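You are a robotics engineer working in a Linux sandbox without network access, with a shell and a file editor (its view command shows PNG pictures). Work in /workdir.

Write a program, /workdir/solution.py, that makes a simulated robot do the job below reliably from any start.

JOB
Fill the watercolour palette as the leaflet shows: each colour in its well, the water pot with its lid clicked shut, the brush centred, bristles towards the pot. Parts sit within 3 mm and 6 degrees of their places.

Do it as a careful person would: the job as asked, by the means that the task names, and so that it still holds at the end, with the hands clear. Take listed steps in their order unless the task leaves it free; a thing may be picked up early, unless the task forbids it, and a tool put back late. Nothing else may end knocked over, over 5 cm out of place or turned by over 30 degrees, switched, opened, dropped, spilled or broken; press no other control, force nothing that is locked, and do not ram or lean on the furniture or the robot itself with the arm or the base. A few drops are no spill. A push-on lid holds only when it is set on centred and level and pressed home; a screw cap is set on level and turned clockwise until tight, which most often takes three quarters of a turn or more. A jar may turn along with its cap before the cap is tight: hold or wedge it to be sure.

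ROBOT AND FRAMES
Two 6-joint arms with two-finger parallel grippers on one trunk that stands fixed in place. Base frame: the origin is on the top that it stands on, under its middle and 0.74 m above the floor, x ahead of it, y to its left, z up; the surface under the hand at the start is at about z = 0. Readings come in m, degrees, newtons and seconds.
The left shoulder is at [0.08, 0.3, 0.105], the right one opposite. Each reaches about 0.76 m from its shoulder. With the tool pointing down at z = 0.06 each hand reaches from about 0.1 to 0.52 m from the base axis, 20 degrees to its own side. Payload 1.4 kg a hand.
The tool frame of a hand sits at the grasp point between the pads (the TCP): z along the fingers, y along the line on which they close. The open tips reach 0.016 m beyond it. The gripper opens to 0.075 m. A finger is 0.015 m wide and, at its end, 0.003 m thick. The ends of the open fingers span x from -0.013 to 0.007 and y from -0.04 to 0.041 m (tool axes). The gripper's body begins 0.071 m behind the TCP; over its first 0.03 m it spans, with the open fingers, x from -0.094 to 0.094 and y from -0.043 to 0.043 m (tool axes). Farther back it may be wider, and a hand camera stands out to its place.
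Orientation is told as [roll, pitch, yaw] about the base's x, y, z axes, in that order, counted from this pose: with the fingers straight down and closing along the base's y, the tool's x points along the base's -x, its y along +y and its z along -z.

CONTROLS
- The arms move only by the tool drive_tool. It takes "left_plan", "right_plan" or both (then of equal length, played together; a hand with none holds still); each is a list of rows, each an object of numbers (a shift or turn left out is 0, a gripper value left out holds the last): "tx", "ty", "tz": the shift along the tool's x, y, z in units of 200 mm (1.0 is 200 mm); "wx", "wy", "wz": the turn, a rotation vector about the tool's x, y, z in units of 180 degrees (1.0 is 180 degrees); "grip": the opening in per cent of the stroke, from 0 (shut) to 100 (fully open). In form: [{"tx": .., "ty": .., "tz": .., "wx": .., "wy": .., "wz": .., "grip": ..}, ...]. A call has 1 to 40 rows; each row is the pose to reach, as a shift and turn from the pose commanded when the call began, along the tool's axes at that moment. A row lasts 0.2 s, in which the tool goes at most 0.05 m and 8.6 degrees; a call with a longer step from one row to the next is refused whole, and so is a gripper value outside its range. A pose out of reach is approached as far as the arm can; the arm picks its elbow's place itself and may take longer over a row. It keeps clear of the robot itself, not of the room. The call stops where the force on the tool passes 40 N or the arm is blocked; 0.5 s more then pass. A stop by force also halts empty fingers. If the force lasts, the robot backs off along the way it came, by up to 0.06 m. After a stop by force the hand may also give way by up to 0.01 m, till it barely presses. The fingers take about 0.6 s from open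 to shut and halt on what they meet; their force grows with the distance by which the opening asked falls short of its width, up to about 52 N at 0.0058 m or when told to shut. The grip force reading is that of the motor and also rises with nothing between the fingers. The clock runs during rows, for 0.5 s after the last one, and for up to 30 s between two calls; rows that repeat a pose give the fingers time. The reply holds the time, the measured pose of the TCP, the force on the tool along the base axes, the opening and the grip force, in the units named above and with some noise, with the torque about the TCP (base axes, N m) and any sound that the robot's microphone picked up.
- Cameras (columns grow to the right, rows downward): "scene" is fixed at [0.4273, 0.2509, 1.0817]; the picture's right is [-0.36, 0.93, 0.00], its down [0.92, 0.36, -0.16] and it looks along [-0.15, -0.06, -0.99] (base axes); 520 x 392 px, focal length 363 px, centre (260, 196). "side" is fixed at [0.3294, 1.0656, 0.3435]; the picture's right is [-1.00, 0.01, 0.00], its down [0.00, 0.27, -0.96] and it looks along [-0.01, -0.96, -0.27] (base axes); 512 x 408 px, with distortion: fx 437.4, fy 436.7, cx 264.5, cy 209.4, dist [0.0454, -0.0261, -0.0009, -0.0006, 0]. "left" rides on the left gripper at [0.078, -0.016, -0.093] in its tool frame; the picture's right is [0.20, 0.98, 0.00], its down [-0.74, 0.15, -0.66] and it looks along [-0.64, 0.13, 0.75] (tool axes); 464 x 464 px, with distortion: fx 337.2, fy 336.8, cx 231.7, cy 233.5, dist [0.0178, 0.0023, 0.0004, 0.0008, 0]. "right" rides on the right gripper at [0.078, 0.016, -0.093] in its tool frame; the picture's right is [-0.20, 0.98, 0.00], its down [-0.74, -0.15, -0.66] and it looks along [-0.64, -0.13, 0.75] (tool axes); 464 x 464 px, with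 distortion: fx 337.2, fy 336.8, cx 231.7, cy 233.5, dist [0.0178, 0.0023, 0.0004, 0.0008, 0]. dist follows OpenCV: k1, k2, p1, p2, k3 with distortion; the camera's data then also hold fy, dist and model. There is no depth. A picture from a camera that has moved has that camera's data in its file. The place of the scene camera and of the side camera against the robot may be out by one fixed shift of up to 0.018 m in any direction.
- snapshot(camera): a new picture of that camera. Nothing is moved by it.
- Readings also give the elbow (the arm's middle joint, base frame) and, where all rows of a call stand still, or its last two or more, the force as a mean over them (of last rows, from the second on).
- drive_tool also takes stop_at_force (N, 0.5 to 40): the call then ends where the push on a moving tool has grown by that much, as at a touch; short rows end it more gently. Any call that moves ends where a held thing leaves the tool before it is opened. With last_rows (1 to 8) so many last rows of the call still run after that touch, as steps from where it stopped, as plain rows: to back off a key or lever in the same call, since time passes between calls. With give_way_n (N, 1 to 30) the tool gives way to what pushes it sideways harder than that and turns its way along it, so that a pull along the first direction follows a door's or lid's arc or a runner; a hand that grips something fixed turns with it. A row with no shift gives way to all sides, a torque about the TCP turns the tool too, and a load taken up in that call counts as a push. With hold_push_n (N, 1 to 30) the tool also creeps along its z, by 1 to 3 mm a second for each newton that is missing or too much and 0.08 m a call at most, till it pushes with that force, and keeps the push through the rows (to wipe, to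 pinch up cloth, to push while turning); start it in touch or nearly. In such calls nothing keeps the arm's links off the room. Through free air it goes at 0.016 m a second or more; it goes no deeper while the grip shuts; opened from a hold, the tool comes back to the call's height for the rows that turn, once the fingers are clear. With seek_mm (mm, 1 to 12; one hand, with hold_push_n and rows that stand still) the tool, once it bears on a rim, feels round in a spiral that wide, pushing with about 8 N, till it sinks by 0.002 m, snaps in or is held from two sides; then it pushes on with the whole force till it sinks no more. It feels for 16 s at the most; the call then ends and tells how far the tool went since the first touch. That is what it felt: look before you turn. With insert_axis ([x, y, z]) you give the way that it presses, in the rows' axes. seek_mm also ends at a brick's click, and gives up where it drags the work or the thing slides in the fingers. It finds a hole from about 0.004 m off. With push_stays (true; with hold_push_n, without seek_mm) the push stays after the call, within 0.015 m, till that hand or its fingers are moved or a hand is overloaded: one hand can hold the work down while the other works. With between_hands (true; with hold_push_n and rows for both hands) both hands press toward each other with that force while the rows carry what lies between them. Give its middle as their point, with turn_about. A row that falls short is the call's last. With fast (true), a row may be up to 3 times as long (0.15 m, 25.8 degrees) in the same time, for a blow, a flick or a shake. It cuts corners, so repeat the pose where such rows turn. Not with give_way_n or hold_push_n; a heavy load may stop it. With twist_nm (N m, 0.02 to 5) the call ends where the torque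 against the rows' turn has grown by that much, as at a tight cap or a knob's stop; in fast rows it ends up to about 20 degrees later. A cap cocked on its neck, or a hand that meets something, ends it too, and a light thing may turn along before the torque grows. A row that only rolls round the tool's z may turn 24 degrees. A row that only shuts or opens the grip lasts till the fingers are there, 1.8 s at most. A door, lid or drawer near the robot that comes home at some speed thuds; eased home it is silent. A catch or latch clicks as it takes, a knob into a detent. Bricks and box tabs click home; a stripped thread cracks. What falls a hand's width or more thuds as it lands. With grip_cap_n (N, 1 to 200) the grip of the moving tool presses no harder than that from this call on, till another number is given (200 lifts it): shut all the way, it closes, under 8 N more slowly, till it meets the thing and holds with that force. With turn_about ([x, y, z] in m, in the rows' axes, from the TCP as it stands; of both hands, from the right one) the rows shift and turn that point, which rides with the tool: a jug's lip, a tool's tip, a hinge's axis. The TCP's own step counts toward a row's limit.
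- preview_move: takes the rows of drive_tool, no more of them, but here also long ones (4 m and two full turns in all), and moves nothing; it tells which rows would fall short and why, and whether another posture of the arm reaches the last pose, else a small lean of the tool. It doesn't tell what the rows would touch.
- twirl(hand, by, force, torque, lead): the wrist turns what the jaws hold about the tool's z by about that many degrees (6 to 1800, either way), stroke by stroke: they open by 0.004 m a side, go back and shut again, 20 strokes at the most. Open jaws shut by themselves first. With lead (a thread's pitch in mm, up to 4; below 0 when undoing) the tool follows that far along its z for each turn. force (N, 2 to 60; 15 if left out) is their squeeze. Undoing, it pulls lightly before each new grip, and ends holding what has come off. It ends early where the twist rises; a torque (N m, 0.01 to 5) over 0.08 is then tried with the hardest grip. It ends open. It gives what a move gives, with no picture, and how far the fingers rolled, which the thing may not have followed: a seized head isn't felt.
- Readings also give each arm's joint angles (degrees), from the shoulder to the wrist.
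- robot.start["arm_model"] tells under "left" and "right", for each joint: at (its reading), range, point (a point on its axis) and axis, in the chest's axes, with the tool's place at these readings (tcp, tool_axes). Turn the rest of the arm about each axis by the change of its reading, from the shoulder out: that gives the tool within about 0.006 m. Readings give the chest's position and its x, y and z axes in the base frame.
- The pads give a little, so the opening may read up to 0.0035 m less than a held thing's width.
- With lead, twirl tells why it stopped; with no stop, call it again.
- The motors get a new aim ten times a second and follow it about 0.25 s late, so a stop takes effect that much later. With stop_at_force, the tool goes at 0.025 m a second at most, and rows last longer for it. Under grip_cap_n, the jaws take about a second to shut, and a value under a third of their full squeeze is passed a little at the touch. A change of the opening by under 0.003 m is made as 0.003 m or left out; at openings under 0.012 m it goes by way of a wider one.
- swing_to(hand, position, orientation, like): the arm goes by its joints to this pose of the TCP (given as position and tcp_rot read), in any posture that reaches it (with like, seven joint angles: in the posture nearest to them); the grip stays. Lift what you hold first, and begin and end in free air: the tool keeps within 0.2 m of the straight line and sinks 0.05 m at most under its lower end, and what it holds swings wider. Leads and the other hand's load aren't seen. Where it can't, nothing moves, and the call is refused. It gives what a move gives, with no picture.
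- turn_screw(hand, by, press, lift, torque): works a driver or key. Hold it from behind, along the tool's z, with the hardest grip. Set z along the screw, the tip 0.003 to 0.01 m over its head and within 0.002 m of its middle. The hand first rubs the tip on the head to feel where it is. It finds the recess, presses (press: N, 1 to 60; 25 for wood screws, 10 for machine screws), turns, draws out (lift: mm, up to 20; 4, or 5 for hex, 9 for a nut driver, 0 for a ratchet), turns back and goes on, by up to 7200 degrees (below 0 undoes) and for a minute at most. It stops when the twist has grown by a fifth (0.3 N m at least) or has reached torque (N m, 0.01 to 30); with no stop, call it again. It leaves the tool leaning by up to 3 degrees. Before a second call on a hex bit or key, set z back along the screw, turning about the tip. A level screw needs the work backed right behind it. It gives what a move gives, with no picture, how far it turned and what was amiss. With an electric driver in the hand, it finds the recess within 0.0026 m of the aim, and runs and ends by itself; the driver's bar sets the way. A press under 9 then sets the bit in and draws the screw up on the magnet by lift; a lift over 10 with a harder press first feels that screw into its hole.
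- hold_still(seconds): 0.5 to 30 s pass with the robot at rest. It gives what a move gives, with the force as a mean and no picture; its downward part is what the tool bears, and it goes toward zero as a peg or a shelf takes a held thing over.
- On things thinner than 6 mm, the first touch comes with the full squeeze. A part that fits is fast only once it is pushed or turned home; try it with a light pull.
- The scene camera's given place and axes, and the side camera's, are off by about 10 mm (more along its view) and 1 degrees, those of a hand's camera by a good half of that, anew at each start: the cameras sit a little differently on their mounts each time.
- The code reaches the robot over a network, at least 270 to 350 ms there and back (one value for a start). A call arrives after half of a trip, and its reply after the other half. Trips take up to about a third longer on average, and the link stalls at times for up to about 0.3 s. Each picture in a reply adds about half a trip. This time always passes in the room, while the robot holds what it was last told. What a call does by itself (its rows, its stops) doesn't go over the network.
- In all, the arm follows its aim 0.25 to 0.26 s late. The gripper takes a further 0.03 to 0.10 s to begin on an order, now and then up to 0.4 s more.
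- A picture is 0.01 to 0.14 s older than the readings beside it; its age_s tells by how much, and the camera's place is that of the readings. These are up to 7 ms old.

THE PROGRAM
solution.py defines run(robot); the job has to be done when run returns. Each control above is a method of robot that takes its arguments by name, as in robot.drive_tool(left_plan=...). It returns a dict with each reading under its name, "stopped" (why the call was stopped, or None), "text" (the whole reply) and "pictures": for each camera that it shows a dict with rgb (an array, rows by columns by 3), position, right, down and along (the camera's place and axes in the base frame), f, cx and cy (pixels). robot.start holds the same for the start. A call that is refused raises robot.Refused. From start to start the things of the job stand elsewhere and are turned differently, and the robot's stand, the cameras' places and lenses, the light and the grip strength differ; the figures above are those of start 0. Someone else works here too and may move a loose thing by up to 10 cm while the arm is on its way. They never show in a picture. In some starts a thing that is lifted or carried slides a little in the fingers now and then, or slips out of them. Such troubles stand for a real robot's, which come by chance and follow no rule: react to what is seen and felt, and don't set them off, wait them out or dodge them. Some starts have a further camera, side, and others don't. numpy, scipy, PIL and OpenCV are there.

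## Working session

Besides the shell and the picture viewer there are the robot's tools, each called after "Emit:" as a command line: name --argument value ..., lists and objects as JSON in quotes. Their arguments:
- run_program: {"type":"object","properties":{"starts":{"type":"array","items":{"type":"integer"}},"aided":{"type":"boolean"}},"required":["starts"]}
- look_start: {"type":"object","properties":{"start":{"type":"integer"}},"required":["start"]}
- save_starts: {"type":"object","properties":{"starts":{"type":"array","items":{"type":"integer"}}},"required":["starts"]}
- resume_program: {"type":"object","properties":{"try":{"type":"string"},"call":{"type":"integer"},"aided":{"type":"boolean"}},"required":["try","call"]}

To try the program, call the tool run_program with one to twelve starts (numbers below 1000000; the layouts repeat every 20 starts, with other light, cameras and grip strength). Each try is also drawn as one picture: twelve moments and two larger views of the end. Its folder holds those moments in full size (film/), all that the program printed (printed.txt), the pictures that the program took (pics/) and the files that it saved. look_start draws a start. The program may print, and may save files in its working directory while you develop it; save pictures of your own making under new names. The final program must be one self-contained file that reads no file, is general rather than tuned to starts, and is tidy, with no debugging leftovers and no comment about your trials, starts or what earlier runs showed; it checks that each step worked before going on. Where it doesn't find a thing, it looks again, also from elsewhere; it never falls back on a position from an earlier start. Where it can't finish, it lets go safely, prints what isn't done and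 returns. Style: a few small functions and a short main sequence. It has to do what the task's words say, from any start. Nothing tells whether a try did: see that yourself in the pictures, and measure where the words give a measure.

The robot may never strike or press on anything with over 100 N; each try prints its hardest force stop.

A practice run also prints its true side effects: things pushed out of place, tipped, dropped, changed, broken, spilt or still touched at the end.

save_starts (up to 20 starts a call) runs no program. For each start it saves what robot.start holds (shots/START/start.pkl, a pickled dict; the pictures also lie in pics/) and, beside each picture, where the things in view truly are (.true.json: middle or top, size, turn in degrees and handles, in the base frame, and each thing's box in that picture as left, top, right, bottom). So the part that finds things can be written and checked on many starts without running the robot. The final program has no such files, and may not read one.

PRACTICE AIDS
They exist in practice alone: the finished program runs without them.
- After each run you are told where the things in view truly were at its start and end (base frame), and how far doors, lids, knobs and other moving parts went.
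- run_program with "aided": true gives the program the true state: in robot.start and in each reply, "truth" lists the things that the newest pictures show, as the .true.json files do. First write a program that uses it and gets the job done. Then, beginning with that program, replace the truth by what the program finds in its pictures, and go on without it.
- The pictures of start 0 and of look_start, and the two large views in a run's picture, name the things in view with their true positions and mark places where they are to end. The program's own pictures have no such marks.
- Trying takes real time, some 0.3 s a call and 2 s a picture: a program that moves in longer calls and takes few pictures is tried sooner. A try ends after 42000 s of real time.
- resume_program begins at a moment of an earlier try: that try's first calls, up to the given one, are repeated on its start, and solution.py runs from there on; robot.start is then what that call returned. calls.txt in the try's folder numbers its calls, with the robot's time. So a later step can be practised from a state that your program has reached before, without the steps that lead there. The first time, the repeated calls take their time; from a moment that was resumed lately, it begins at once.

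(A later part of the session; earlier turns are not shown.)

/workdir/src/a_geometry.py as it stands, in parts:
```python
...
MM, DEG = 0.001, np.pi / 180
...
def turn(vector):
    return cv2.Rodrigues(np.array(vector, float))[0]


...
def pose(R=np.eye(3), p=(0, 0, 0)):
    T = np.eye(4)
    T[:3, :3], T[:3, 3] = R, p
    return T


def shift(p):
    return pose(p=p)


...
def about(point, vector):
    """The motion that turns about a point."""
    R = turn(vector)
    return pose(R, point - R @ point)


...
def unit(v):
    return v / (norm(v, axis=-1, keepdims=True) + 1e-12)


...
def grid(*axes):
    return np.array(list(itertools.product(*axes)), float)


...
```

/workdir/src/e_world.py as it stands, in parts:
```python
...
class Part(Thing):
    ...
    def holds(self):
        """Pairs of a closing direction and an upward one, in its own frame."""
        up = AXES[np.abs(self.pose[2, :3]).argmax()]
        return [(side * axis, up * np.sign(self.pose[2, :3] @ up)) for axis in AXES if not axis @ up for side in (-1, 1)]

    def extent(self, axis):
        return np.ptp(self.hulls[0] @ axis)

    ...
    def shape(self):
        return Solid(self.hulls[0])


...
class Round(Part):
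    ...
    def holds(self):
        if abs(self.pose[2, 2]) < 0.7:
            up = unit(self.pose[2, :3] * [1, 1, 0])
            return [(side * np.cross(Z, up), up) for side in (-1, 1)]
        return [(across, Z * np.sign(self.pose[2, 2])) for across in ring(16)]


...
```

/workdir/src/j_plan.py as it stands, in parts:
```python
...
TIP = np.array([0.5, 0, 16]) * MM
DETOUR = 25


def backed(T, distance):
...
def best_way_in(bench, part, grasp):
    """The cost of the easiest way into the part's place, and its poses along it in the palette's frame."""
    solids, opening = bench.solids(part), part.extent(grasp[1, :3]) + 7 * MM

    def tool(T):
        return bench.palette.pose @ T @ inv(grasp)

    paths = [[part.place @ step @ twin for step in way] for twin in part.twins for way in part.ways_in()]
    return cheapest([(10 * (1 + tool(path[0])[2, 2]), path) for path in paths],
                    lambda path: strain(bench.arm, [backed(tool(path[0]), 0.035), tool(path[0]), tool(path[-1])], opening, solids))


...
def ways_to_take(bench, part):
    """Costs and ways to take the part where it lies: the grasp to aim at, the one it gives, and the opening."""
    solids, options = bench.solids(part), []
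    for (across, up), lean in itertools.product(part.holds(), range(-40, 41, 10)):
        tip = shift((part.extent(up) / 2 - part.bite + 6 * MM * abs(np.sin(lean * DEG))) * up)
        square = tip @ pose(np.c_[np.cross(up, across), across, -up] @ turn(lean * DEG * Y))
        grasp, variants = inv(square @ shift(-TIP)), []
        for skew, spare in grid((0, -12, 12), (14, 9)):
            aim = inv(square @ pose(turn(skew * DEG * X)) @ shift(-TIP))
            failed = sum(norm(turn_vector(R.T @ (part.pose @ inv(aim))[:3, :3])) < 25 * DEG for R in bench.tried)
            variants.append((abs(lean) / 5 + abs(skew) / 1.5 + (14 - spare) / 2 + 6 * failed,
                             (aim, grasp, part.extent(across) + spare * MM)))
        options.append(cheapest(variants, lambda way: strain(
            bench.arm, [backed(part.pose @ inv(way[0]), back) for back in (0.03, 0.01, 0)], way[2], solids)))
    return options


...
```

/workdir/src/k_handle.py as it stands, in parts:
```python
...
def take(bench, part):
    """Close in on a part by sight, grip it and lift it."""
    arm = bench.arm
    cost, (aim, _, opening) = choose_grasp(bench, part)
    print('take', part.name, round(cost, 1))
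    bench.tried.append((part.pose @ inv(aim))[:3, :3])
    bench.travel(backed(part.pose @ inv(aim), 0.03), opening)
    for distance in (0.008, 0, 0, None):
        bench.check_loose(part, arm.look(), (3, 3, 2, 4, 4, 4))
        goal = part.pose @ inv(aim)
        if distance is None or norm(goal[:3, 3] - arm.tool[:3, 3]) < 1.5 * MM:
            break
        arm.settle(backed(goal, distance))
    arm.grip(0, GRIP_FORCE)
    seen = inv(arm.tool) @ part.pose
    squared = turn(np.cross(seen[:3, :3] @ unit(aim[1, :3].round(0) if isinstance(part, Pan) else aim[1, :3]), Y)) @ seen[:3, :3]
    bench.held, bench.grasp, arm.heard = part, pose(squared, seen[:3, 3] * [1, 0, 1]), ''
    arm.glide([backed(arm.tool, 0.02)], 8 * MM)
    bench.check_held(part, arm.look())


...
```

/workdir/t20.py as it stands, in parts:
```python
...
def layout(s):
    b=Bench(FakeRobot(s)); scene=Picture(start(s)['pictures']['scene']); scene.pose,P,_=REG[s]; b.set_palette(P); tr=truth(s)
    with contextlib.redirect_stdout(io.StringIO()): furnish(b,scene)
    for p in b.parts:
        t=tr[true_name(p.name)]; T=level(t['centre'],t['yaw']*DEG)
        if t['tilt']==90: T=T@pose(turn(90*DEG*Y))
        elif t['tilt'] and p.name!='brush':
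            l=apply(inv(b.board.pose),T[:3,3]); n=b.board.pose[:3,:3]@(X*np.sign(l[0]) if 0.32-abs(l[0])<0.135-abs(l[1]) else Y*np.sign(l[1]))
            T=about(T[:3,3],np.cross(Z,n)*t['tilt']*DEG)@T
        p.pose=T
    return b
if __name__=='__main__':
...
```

```bash
cd /workdir && python3 - <<'E'
p='/workdir/src/j_plan.py'; s=open(p).read()
s=s.replace("itertools.product(part.holds(), range(-40, 41, 10))","itertools.product(part.holds(), range(-70, 71, part.lean_step))")
s=s.replace("""        for skew, spare in grid((0, -12, 12), (14, 9)):
            aim = inv(square @ pose(turn(skew * DEG * X)) @ shift(-TIP))
""","""        for askew, spare in itertools.product(ASKEW, (14, 9)):
            aim = inv(square @ pose(turn(askew * DEG)) @ shift(-TIP))
""").replace("""            variants.append((abs(lean) / 5 + abs(skew) / 1.5 + (14 - spare) / 2 + 6 * failed,
                             (aim, grasp, part.extent(across) + spare * MM)))
""","""            variants.append((abs(lean) / 5 + norm(askew) / 1.5 + (14 - spare) / 2 + 6 * failed,
                             (aim, grasp, part.extent(across) + (spare + norm(askew) / 4) * MM)))
""").replace("DETOUR = 25\n","DETOUR = 25\nASKEW = np.array([0 * X, 10 * X, -10 * X, 10 * Z, -10 * Z, 20 * X, -20 * X])\n")
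s=s.replace("part.lean_step","5")
open(p,'w').write(s)
p='/workdir/src/k_handle.py'; s=open(p).read()
s=s.replace("cost, (aim, _, opening) =","cost, (aim, grasp, opening) =").replace("unit(aim[1, :3].round(0) if isinstance(part, Pan) else aim[1, :3])","grasp[1, :3]")
open(p,'w').write(s)
s=open('t20.py').read()
s=s.replace("            p.pose=T\n        out","            elif la<2: n=p.shape.planes[np.argmax(p.shape.planes[:,:3]@T[2,:3]/p.shape.planes[:,3]),:3]; v=T[:3,:3]@n; T=about(T[:3,3],np.cross(v,-Z))@T; T[2,3]=0.009+p.extent(n)/2\n            p.pose=T\n        out")
open('t20.py','w').write(s)
E
(python3 t20.py 'range(0,20,2)' > tmp/o1.txt 2>&1 & python3 t20.py 'range(1,20,2)' > tmp/o2.txt 2>&1; wait); sort -n tmp/o1.txt tmp/o2.txt | sed -E 's/ [a-z]{3}:([0-9]|1[0-5])( |$)/ /g;s/ [a-z]{3}:([0-9]|1[0-5])( |$)/ /g;s/ [a-z]{3}:([0-9]|1[0-5])( |$)/ /g;s/ [a-z]{3}:([0-9]|1[0-5])( |$)/ /g'
```

```text
0 yel:45>[40,0]7 red:21 gre:16 bla:17 31
1 31
2 30
3 red:17 blu:19 29
4 28
5 yel:50>[45,0]7 32
6 yel:27s blu:26s bro:19 26
7 yel:16 bro:67>[100,90]49s>[45,0]7 41
8 red:19 bro:20 29
9 blu:19 31
10 bro:17 30
11 yel:29s bro:18 32
12 red:16 32
13 yel:19 bro:20 32
14 red:29s bla:20 32
15 red:22 29
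16 32
17 whi:15s red:21 33
18 30
19 bro:22 30
```

```bash
cd /workdir && ls && wc -l src/*.py dev.py && cat build.sh && cat src/a_geometry.py src/b_shapes.py
```

```text
an1.py
an2.py
an3.py
an4.py
an5.py
an6.py
build.sh
cam.py
dev.py
edgefit.py
kin.py
lib.py
mont.py
old
pics
runs
shots
solution.py
src
start0
t1.py
t10.py
t11.py
t12.py
t13.py
t14.py
t15.py
t16.py
t17.py
t18.py
t19.py
t2.py
t20.py
t21.py
t3.py
t4.py
t5.py
t6.py
t7.py
t8.py
t9.py
tmp
truthlib.py
v.py
x1.py
x2.py
x3.py
x4.py
x5.py
x6.py
x7.py
x_common.py
xs.py
  114 src/a_geometry.py
   86 src/b_shapes.py
  122 src/c_vision.py
  178 src/d_arm.py
  189 src/e_world.py
   86 src/f_clear.py
   29 src/g_calibrate.py
   77 src/h_bench.py
  174 src/i_survey.py
   99 src/j_plan.py
  149 src/k_handle.py
   51 dev.py
 1354 total
#!/bin/bash
cd /workdir; cat src/[a-y]_*.py "$@" > solution.py; python3 -c "import ast;ast.parse(open('/workdir/solution.py').read())"
import functools
import itertools

import cv2
import numpy as np
from numpy.lib.stride_tricks import sliding_window_view
from numpy.linalg import inv, norm
from scipy.optimize import least_squares, linear_sum_assignment
from scipy.spatial import ConvexHull
from scipy.spatial.transform import Rotation

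MM, DEG = 0.001, np.pi / 180
X, Y, Z = AXES = np.eye(3)
DOWN = np.diag([-1.0, 1.0, -1.0])


class Trouble(Exception):
    """A step did not work out."""


# ---------------------------------------------------------------- geometry

def turn(vector):
    return cv2.Rodrigues(np.array(vector, float))[0]


def turn_vector(R):
    return Rotation.from_matrix(R).as_rotvec()


def pose(R=np.eye(3), p=(0, 0, 0)):
    T = np.eye(4)
    T[:3, :3], T[:3, 3] = R, p
    return T


def shift(p):
    return pose(p=p)


def nudge(step):
    """The pose of a shift and a rotation vector."""
    return pose(turn(step[3:]), step[:3])


def about(point, vector):
    """The motion that turns about a point."""
    R = turn(vector)
    return pose(R, point - R @ point)


def between(A, B):
    """Shift and rotation vector from pose A to pose B, in A's axes."""
    D = inv(A) @ B
    return np.r_[D[:3, 3], turn_vector(D[:3, :3])]


def apply(T, points):
    return points @ T[:3, :3].T + T[:3, 3]


def unit(v):
    return v / (norm(v, axis=-1, keepdims=True) + 1e-12)


def angle(a, b, axis):
    """The angle from a to b about the axis."""
    return np.arctan2(np.cross(a, b) @ axis, a @ b - (a @ axis) * (b @ axis))


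def heading(v):
    return np.arctan2(v[1], v[0])


def level(p, yaw):
    return pose(turn(yaw * Z), p)


def grid(*axes):
    return np.array(list(itertools.product(*axes)), float)


def box(size, centre=(0, 0, 0)):
    return (grid(*[(-0.5, 0.5)] * 3) * size + centre) * MM


def ring(count):
    a = np.arange(count) * 2 * np.pi / count
    return np.c_[np.cos(a), np.sin(a), 0 * a]


def drum(radius, low, high):
    return np.vstack([ring(16) * radius + z * Z for z in (low, high)]) * MM


class Solid:
    """The convex hull of some points."""

    def __init__(self, points):
        self.planes = np.unique(ConvexHull(points).equations.round(6), axis=0)
        self.centre = points.mean(0)
        self.radius = norm(points - self.centre, axis=1).max()

    def distance(self, points):
        return (points @ self.planes[:, :3].T + self.planes[:, 3]).max(-1)

    def hides(self, points, eye, margin):
        """Which of the points lie behind the solid, grown by the margin."""
        rays = points - eye
        rate = rays @ self.planes[:, :3].T
        reach = (margin - self.planes[:, :3] @ eye - self.planes[:, 3]) / np.where(rate == 0, 1e-12, rate)
        enter = np.where(rate < 0, reach, 0).max(1)
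        leave = np.where(rate >= 0, reach, np.inf).min(1)
        return enter < np.minimum(leave, 1 - 4 * MM / norm(rays, axis=1))


# ---------------------------------------------------------------- shapes (sizes in mm)
# An outline has a row for each sample of an edge: its place, its direction, the way across
# it, and 1 where the picture gets lighter that way or 0 where it may change either way.

def edge(a, b, across, count, lighter=1, trim=0.12):
    a, b = np.array(a) * MM, np.array(b) * MM
    along = np.linspace(trim, 1 - trim, count)[:, None]
    return np.c_[a + along * (b - a), np.tile(np.r_[unit(b - a), across, lighter], (count, 1))]


def frame(centre, width, length, counts, way=1, lighter=1, trim=0.12):
    """A level rectangle, crossed outwards (way 1) or inwards (-1)."""
    c, u, v = np.array(centre), X * width / 2, Y * length / 2
    return np.vstack([part for s in (-1, 1) for part in (
        edge(c + s * v - u, c + s * v + u, s * way * Y, counts[0], lighter, trim),
        edge(c + s * u - v, c + s * u + v, s * way * X, counts[1], lighter, trim))])


def circle(centre, radius, count, way=1, lighter=1):
    out = ring(count)
    return np.c_[(centre + radius * out) * MM, np.cross(Z, out), way * out, np.full(count, lighter)]


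def limb(a, b, radii, eye, count, lighter=1):
    """The two sides of a cone from a to b as seen from the eye, crossed inwards."""
    a, b = np.array(a, float), np.array(b, float)
    side = unit(np.cross(b - a, eye / MM - a))
    return [edge(a + s * radii[0] * side, b + s * radii[1] * side, -s * side, count, lighter) for s in (-1, 1)]


def band(x, radius, eye, across, lighter):
    """The visible part of a ring round the x axis."""
    facing = unit(eye * [0, 1, 1])
    out = np.array([turn(a * X) @ facing for a in np.linspace(-0.8, 0.8, 5)])
    return np.c_[(x * X + radius * out) * MM, np.cross(X, out), np.tile(np.r_[across, lighter], (5, 1))]


PAINTS = dict(white=(245, 243, 238), yellow=(245, 235, 130), orange=(240, 170, 105), red=(215, 87, 83), pink=(240, 155, 200),
              purple=(142, 94, 175), blue=(80, 100, 195), green=(92, 166, 109), brown=(170, 109, 80), black=(82, 81, 76))
BOARD_TOP, PALETTE_TOP = 9 * MM, 29 * MM
WELLS = [np.array([-96.5 + 36 * column, y, 0]) for y in (45, -11) for column in range(5)]
POT_WELL = np.array([92.2, 20, 0])
PAN_SIZE = np.array([24, 36, 14])


def tub_outline(eye):
    """The edges of a pan that stand against the background."""
    eye, half, parts = eye / MM, PAN_SIZE / 2 - [0.1, 0.1, 0.3], []
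    for i, j, k in ((0, 1, 2), (0, 2, 1), (1, 2, 0)):
        for si, sj in itertools.product((-1, 1), repeat=2):
            if (si * eye[i] > half[i]) != (sj * eye[j] > half[j]):
                corner, along = half * (si * AXES[i] + sj * AXES[j]), half * AXES[k]
                side = unit(np.cross(along, eye - corner))
                parts.append(edge(corner - along, corner + along, -side * np.sign(side @ corner), (7, 10, 4)[k]))
    return np.vstack(parts)


def drum_outline(eye, radius, half, lighter):
    """The end that faces the eye, the visible arc of the other end, and the sides."""
    up = 1 if eye[2] > 0 else -1
    far = circle(-up * half * Z, radius, 36, -1, 0)
    far = far[np.sum((eye - far[:, :3]) * far[:, 6:9], 1) < -0.2 * norm(eye)]
    return [circle(up * half * Z, radius, 36, -1, lighter), far] + limb(-half * Z, half * Z, (radius,) * 2, eye, 3, 0)


def finger_outline(opening):
    parts = []
    for side in (-1, 1):
        inner, outer, heel, root, knee, hip = (FINGER + Y * opening / MM / 2) * [1, side, 1]
        parts += [edge(heel, root, -side * Y, 14), edge(inner, heel, -side * Y, 4, trim=0.2),
                  edge(outer, knee, side * Y, 8), edge(knee, hip, side * Y, 8), edge(inner, outer, Z, 2, trim=0.4)]
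    return np.vstack(parts)


FINGER = np.array([[5.6, 0.9, 16.7], [7.1, 3.2, 15.7], [-7, 0.3, 14.2], [-52.2, 3.1, -36.5], [6.9, 8.3, -11.8], [7, 21.6, -43.7]])
FINGER_PIECES = (
    [(x, y, z) for z, xs, ys in ((16, (7, -6), (0, 3)), (-12, (7, -31), (0, 8.5))) for x in xs for y in ys],
    [(x, y, z) for z, xs, ys in ((-12, (7, -31), (0, 8.5)), (-68, (9, -88), (0, 32))) for x in xs for y in ys])


def hand_hulls(opening):
    """Corners of the fingers and of the gripper's rail, in the tool's frame."""
    return [(np.array(piece) * MM + Y * opening / 2) * [1, side, 1] for piece in FINGER_PIECES for side in (-1, 1)] + [
        box((108, 100 + opening / MM / 2, 26), (-42, 0, -78))]
```

```bash
cd /workdir && cat src/c_vision.py src/d_arm.py
```

```text
# ---------------------------------------------------------------- fitting outlines to pictures

TONES = dict(grey=lambda rgb: rgb.mean(-1), white=lambda rgb: rgb.min(-1),
             red=lambda rgb: rgb[..., 0] - rgb[..., 1], teal=lambda rgb: rgb[..., 1] - rgb[..., 0])


class Picture:
    """A picture, the pose of its camera and the solids that block its view."""

    def __init__(self, data):
        self.rgb = cv2.GaussianBlur(data['rgb'].astype(np.float32), (0, 0), 0.7)
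        self.focal = np.array([data['f'], data.get('fy', data['f'])])
        self.centre = np.array([data['cx'], data['cy']])
        self.distortion = data.get('dist', np.zeros(5))
        axes = Rotation.from_matrix(np.array([data['right'], data['down'], data['along']]).T)
        self.pose = pose(axes.as_matrix(), data['position'])
        self.hand, self.blockers = [], []

    @property
    def eye(self):
        return self.pose[:3, 3]

    def pixels(self, points):
        local = (points - self.eye) @ self.pose[:3, :3]
        x, y = np.moveaxis(local[..., :2] / np.maximum(local[..., 2:], 0.01), -1, 0)
        k1, k2, p1, p2, k3 = self.distortion
        r = np.minimum(x * x + y * y, 2)
        gain = 1 + r * (k1 + r * (k2 + r * k3))
        return self.centre + self.focal * np.stack([x * gain + 2 * p1 * x * y + p2 * (r + 2 * x * x),
                                                    y * gain + 2 * p2 * x * y + p1 * (r + 2 * y * y)], -1)

    def sample(self, pixels):
        flat = pixels.reshape(len(pixels), -1, 2).astype(np.float32)
        values = cv2.remap(self.rgb, flat, None, cv2.INTER_CUBIC, borderMode=cv2.BORDER_REPLICATE)
        return values.reshape(pixels.shape[:-1] + (3,))

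    def colour(self, points):
        return np.median(self.sample(self.pixels(points)), 0)

    def shows(self, points):
        pixels = self.pixels(points)
        seen = ((pixels > 3) & (pixels < np.array(self.rgb.shape[1::-1]) - 4)).all(1)
        for solid in self.hand + self.blockers:
            seen &= ~solid.hides(points, self.eye, MM)
        return seen

    def trace(self, outline, T):
        """An outline's rows at a pose, their pixels, and the normals to the edges there."""
        rows = outline(apply(inv(T), self.eye))
        at, ahead, aside = self.pixels(apply(T, rows[:, :3] + 1e-4 * np.array([0 * rows[:, :3], rows[:, 3:6], rows[:, 6:9]])))
        normals = unit(ahead - at)[:, ::-1] * [1, -1]
        return rows, at, normals * np.where(np.sum(normals * (aside - at), 1) < 0, -1, 1)[:, None]

    def edges_near(self, at, normals, lighter, tone, reach):
        """How far along each normal the best edge lies, and its contrast."""
        steps = np.arange(-reach - 1, reach + 1.1, 0.5)
        spread = np.linspace(-1.5, 1.5, 4)[:, None, None] * normals[:, ::-1] * [1, -1]
        lines = at[:, None, None] + steps[:, None, None] * normals[:, None, None] + spread.swapaxes(0, 1)[:, None]
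        profile = self.sample(lines).mean(2)
        toned = TONES[tone](profile)
        slope = np.where(lighter[:, None] > 0, toned[:, 2:] - toned[:, :-2],
                         norm(profile[:, 2:] - profile[:, :-2], axis=2) / 1.7)
        before, here, after, steps = slope[:, :-2], slope[:, 1:-1], slope[:, 2:], steps[2:-2]
        peaks = np.where((here >= before) & (here >= after), np.maximum(here, 0), 0)
        best = np.arange(len(at)), np.argmax(np.sqrt(peaks) * np.exp(-(steps / reach) ** 2), 1)
        fine = 0.25 * (before - after)[best] / np.minimum((before - 2 * here + after)[best], -1e-6)
        return steps[best[1]] + np.clip(fine, -0.5, 0.5), peaks[best]

    def fit(self, outline, tone, prior, spread, axes=AXES, reaches=(6, 4, 3, 2, 2)):
        """The pose near the prior that lays the outline on the picture's edges, and how well it does.

        The spread tells how far the prior may be out along and about the axes, in mm and degrees.
        """
        scaled = np.kron(np.eye(2), prior[:3, :3].T @ axes) / (np.array(spread) * np.repeat([MM, DEG], 3))
        T, stiffness = prior, scaled @ scaled.T
        for reach in reaches:
            rows, at, normals = self.trace(outline, T)
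            seen = self.shows(apply(T, rows[:, :3]))
            if seen.sum() < 12:
                return T, 0.0
            rows, at, normals = rows[seen], at[seen], normals[seen]
            offsets, contrast = self.edges_near(at, normals, rows[:, 9], tone, reach)
            trust = contrast / (contrast + 3) * (contrast > 1.5)
            moves = np.array([np.tile(a, (len(rows), 1)) for a in (X, Y, Z)] + [np.cross(a, rows[:, :3]) for a in (X, Y, Z)])
            slopes = np.sum((self.pixels(apply(T, rows[:, :3] + 1e-5 * moves)) - at) * normals, 2).T / 1e-5
            step, off_prior = np.zeros(6), between(prior, T)
            for _ in range(4):
                weighted = slopes.T * trust / (1 + ((slopes @ step - offsets) / (0.25 * reach)) ** 2) / 0.6 ** 2
                step = np.linalg.solve(weighted @ slopes + stiffness, weighted @ offsets - stiffness @ off_prior)
            T = T @ nudge(step)
        return T, np.mean(trust * np.exp(-((slopes @ step - offsets) / 0.8) ** 2))

    @functools.lru_cache(maxsize=4)
    def edge_maps(self, tone):
        """At half the size: how clearly the picture changes, and how clearly it gets lighter, in each of 16 ways."""
        small = cv2.resize(cv2.GaussianBlur(self.rgb, (0, 0), 1.1), None, fx=0.5, fy=0.5)
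        ways = ring(16)[:, :2].astype(np.float32)
        slope = np.stack(np.gradient(TONES[tone](small))[::-1], -1)
        rising = np.maximum(slope @ ways.T / (norm(slope, axis=-1, keepdims=True) + 2), 0) ** 4
        slope = np.stack(np.gradient(small, axis=(1, 0)), -1)
        either = (norm(slope @ ways.T, axis=2) / (norm(slope, axis=(2, 3))[..., None] + 4)) ** 4
        return np.moveaxis(np.dstack([either, rising]), -1, 0).copy()

    def slide(self, outline, tone, guesses, radius):
        """Slide each guessed pose over the picture by up to a radius; gives (score, pose), best first."""
        span = int(radius * self.focal[0] / norm(guesses[0][:3, 3] - self.eye) / 2) + 1
        windows = sliding_window_view(np.pad(self.edge_maps(tone), ((0, 0), (span, span), (span, span))), (2 * span + 1,) * 2, (1, 2))
        found = []
        for T in guesses:
            rows, at, normals = self.trace(outline, T)
            seen = self.shows(apply(T, rows[:, :3]))
            if seen.sum() < 12:
                continue
            column, line = ((at[seen] + 0.5) / 2).astype(int).T
            way = np.round(heading(normals[seen].T) * 8 / np.pi).astype(int) % 16 + 16 * rows[seen, 9].astype(int)
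            scores = windows[way, line, column].sum(0) / (seen.sum() + 8)
            dv, du = np.array(np.unravel_index(scores.argmax(), scores.shape)) - span
            depth = (T[:3, 3] - self.eye) @ self.pose[:3, 2]
            found.append((scores.max(), shift(self.pose[:3, :2] @ ([du, dv] / self.focal) * 2 * depth) @ T))
        return sorted(found, key=lambda item: -item[0])


# ---------------------------------------------------------------- the arm

JOINTS = [0, 1, 3, 4, 5, 6]
FRICTION = np.array([0.2, 0.35, 0.35, 0.35, 0.3, 0.25]) * DEG
SHAKE = np.array([0.3, 0.55, -0.7, 0.6, 0.3, 0.35]) * DEG
STIFFNESS = np.array([80, 80, 80, 22, 22, 22])
STROKE, ELBOW_BEND = 75 * MM, 32 * DEG
CAMERA = np.array([78, -16, -93]) * MM


class Chain:
    """The kinematics of an arm: three parallel joints between a base joint and a two-joint wrist."""

    def __init__(self, model, chest):
        self.rest, self.limits = np.radians(model['at'])[JOINTS], np.radians(model['range'])[JOINTS]
        self.points, self.axes = np.array(model['point'])[JOINTS] + chest, unit(np.array(model['axis'])[JOINTS])
        self.tool = pose(Rotation.from_matrix(np.transpose(model['tool_axes'])).as_matrix(), np.add(model['tcp'], chest))
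        self.wrist = self.points[5] + self.axes[5] * ((self.points[4] - self.points[5]) @ self.axes[5])

    def motions(self, q):
        """How each link has moved from the model's posture."""
        steps = [about(p, axis * a) for p, axis, a in zip(self.points, self.axes, q - self.rest)]
        return list(itertools.accumulate(steps, np.matmul))

    def forward(self, q):
        return self.motions(q)[-1] @ self.tool

    def inverse(self, T):
        """The joint angles for a pose, whatever their limits; None beyond the arm's length."""
        (base, shoulder, elbow, hand, _, _), (up, side, _, _, swivel, roll) = self.points, self.axes
        motion = T @ inv(self.tool)
        first = angle(self.wrist - base, apply(motion, self.wrist) - base, up)
        motion = about(base, -first * up) @ motion
        pointing = motion[:3, :3] @ roll
        pitch = angle(np.cross(side, roll), np.cross(side, pointing), side)
        fifth = angle(roll, turn(-pitch * side) @ pointing, swivel)
        sixth = angle(swivel, turn(-fifth * swivel) @ turn(-pitch * side) @ motion[:3, :3] @ swivel, roll)
        goal = apply(motion, self.wrist) + turn(pitch * side) @ (hand - self.wrist) - shoulder
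        upper, fore = elbow - shoulder, hand - elbow
        cosine = (goal @ goal - upper @ upper - fore @ fore) / (2 * norm(upper) * norm(fore))
        if abs(cosine) > 1:
            return None
        third = np.arccos(cosine) - angle(upper, fore, side)
        second = angle(upper + turn(third * side) @ fore, goal, side)
        middle = self.limits.mean(1)
        q = self.rest + [first, second, third, pitch - second - third, fifth, sixth]
        return (q - middle + np.pi) % (2 * np.pi) - np.pi + middle

    def load(self, q):
        """Roughly the torque of the arm's weight about each joint."""
        links = self.motions(q)
        masses = ((1, 1.3, self.points[1:3].mean(0)), (2, 1.0, self.points[2:4].mean(0)), (3, 0.5, self.points[4]),
                  (4, 0.4, self.points[4]), (5, 0.8, apply(self.tool, np.array([-44, 0, -110]) * MM)))
        moments = np.array([[*(mass * apply(links[link], place)), mass] for link, mass, place in masses])
        beyond = np.cumsum(np.vstack([np.zeros(4), moments])[::-1], 0)[::-1]
        arms = [b[:3] - b[3] * apply(link, p) for b, link, p in zip(beyond, links, self.points)]
        return np.sum(np.cross(arms, -9.8 * Z) * [link[:3, :3] @ a for link, a in zip(links, self.axes)], 1)


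class Arm:
    """The left arm. Poses are true ones: the joints' offsets and sag are allowed for."""

    def __init__(self, robot):
        self.robot, self.reply = robot, robot.start
        self.chain = Chain(robot.start['arm_model']['left'], robot.start['chest position'])
        self.told_mount = inv(self.chain.tool) @ Picture(robot.start['pictures']['left']).pose
        self.mount = pose(self.told_mount[:3, :3], CAMERA)
        self.offsets, self.sag = np.zeros(6), np.array([0, 0.0005, 0.0015, 0.012, 0.003, 0])
        self.angles, self.aim, self.droop, self.heard = self.chain.rest, None, np.zeros(6), ''

    @property
    def opening(self):
        return self.reply['left_opening']

    @property
    def tool(self):
        return self.true_pose(self.angles)

    def true_pose(self, q):
        return self.chain.forward(q + self.offsets + self.sag * self.chain.load(q))

    def reaches(self, T, margin=3 * DEG):
        q = self.chain.inverse(T)
        low, high = self.chain.limits.T
        return q is not None and q[2] > ELBOW_BEND and all((low + margin < q - self.offsets) & (q - self.offsets < high - margin))

    def joints(self, T):
        q = self.chain.inverse(T)
        if q is None:
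            raise Trouble('a pose is out of reach')
        return q - self.offsets - self.sag * self.chain.load(q)

    def note(self, reply):
        self.reply, self.heard = reply, self.heard + str(reply.get('heard', ''))
        R = Rotation.from_euler('xyz', reply['left_tcp_rot'], degrees=True).as_matrix()
        self.read = pose(R @ DOWN, reply['left_position'])
        q = self.chain.inverse(self.read)
        self.angles = np.radians(reply['left_joint angles'])[JOINTS] if q is None else q

    def swing(self, T):
        """Go to a pose by the joints, which also tells anew what pose the robot was last commanded."""
        aim = self.chain.forward(self.joints(T))
        rot = Rotation.from_matrix(aim[:3, :3] @ DOWN).as_euler('xyz', degrees=True)
        self.note(self.robot.swing_to(hand='left', position=aim[:3, 3].tolist(), orientation=rot.tolist(),
                                      like=list(self.reply['left_joint angles'])))
        self.aim = aim

    def play(self, postures, opening=None, **options):
        """Run through joint postures, one to a row."""
        for first in range(0, len(postures), 40):
            aims = [self.chain.forward(q) for q in postures[first:first + 40]]
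            rows = [dict(zip(('tx', 'ty', 'tz', 'wx', 'wy', 'wz'), (between(self.aim, T) / np.repeat([0.2, np.pi], 3)).tolist()))
                    for T in aims]
            if opening is not None:
                rows[0]['grip'] = float(np.clip(100 * opening / STROKE, 0, 100))
            self.note(self.robot.drive_tool(left_plan=rows, **options))
            self.aim = aims[-1]
            if self.reply['stopped']:
                self.give_up(self.reply['stopped'])

    def give_up(self, reason):
        self.swing(self.tool)
        raise Trouble(f'the arm was stopped: {reason}')

    def spaced(self, postures, step):
        """Postures from the commanded one through the given ones, at most a row's step apart."""
        out = [self.chain.inverse(self.aim)]
        for q in postures:
            start = out[-1]
            path = [self.chain.forward(start + f * (q - start)) for f in np.linspace(0, 1, 5)]
            gaps = np.array([between(A, B) for A, B in zip(path, path[1:])])
            count = int(4 * max(norm(gaps[:, :3], axis=1).max() / step, norm(gaps[:, 3:], axis=1).max() / (7 * DEG))) + 1
            out += [start + (q - start) * (i + 1) / count for i in range(count)]
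        return out[1:]

    def glide(self, poses, step):
        """Move through nearby poses in straight lines, leading each joint by its friction."""
        here, path = self.tool, []
        for T in poses:
            gap = between(here, T)
            count = int(max(norm(gap[:3]) / step, norm(gap[3:]) / (6 * step))) + 1
            path += [self.joints(here @ nudge(gap * (i + 1) / count)) for i in range(count)]
            here = T
        postures, behind = [], self.angles
        for q in path:
            lead = np.clip(2 * (q - behind), -FRICTION, FRICTION)
            postures.append(q + lead + self.droop)
            behind = np.clip(behind, q - FRICTION / 2, q + FRICTION / 2)
        self.play(self.spaced(postures, 0.04))

    def settle(self, T):
        """Go to a nearby pose and shake the joints free of their friction there."""
        q = self.joints(T)
        way = self.spaced([q + self.droop], 6 * MM)
        shakes = [way[-1] + SHAKE * size * (-1) ** i for i, size in enumerate(np.linspace(1.6, 0.6, 6)) for _ in range(2)]
        self.play(way + shakes + way[-1:])
        self.droop = np.clip(self.droop + 0.3 * (q - self.angles), -FRICTION, FRICTION)

    def lean_on(self, T, point, force):
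        """Aim the joints beyond a pose, just so that their springs push a point down with about that force."""
        q = self.joints(T)
        levers = [(apply(self.chain.forward(q + 1e-4 * e) - self.chain.forward(q), point))[2] / 1e-4 for e in np.eye(6)]
        self.play(self.spaced([q - force * np.array(levers) / STIFFNESS], 3 * MM) + [q - force * np.array(levers) / STIFFNESS] * 3)

    def grip(self, opening, force=None):
        options = {} if force is None else dict(grip_cap_n=force)
        self.play([self.chain.inverse(self.aim)] * 2, opening, **options)

    def look(self):
        picture = Picture(self.robot.snapshot(camera='left')['pictures']['left'])
        q = self.chain.inverse(picture.pose @ inv(self.told_mount))
        self.angles = self.angles if q is None else q
        tool = self.tool
        picture.pose = tool @ self.mount
        picture.hand = [Solid(apply(tool, hull)) for hull in hand_hulls(self.opening)]
        return picture
```

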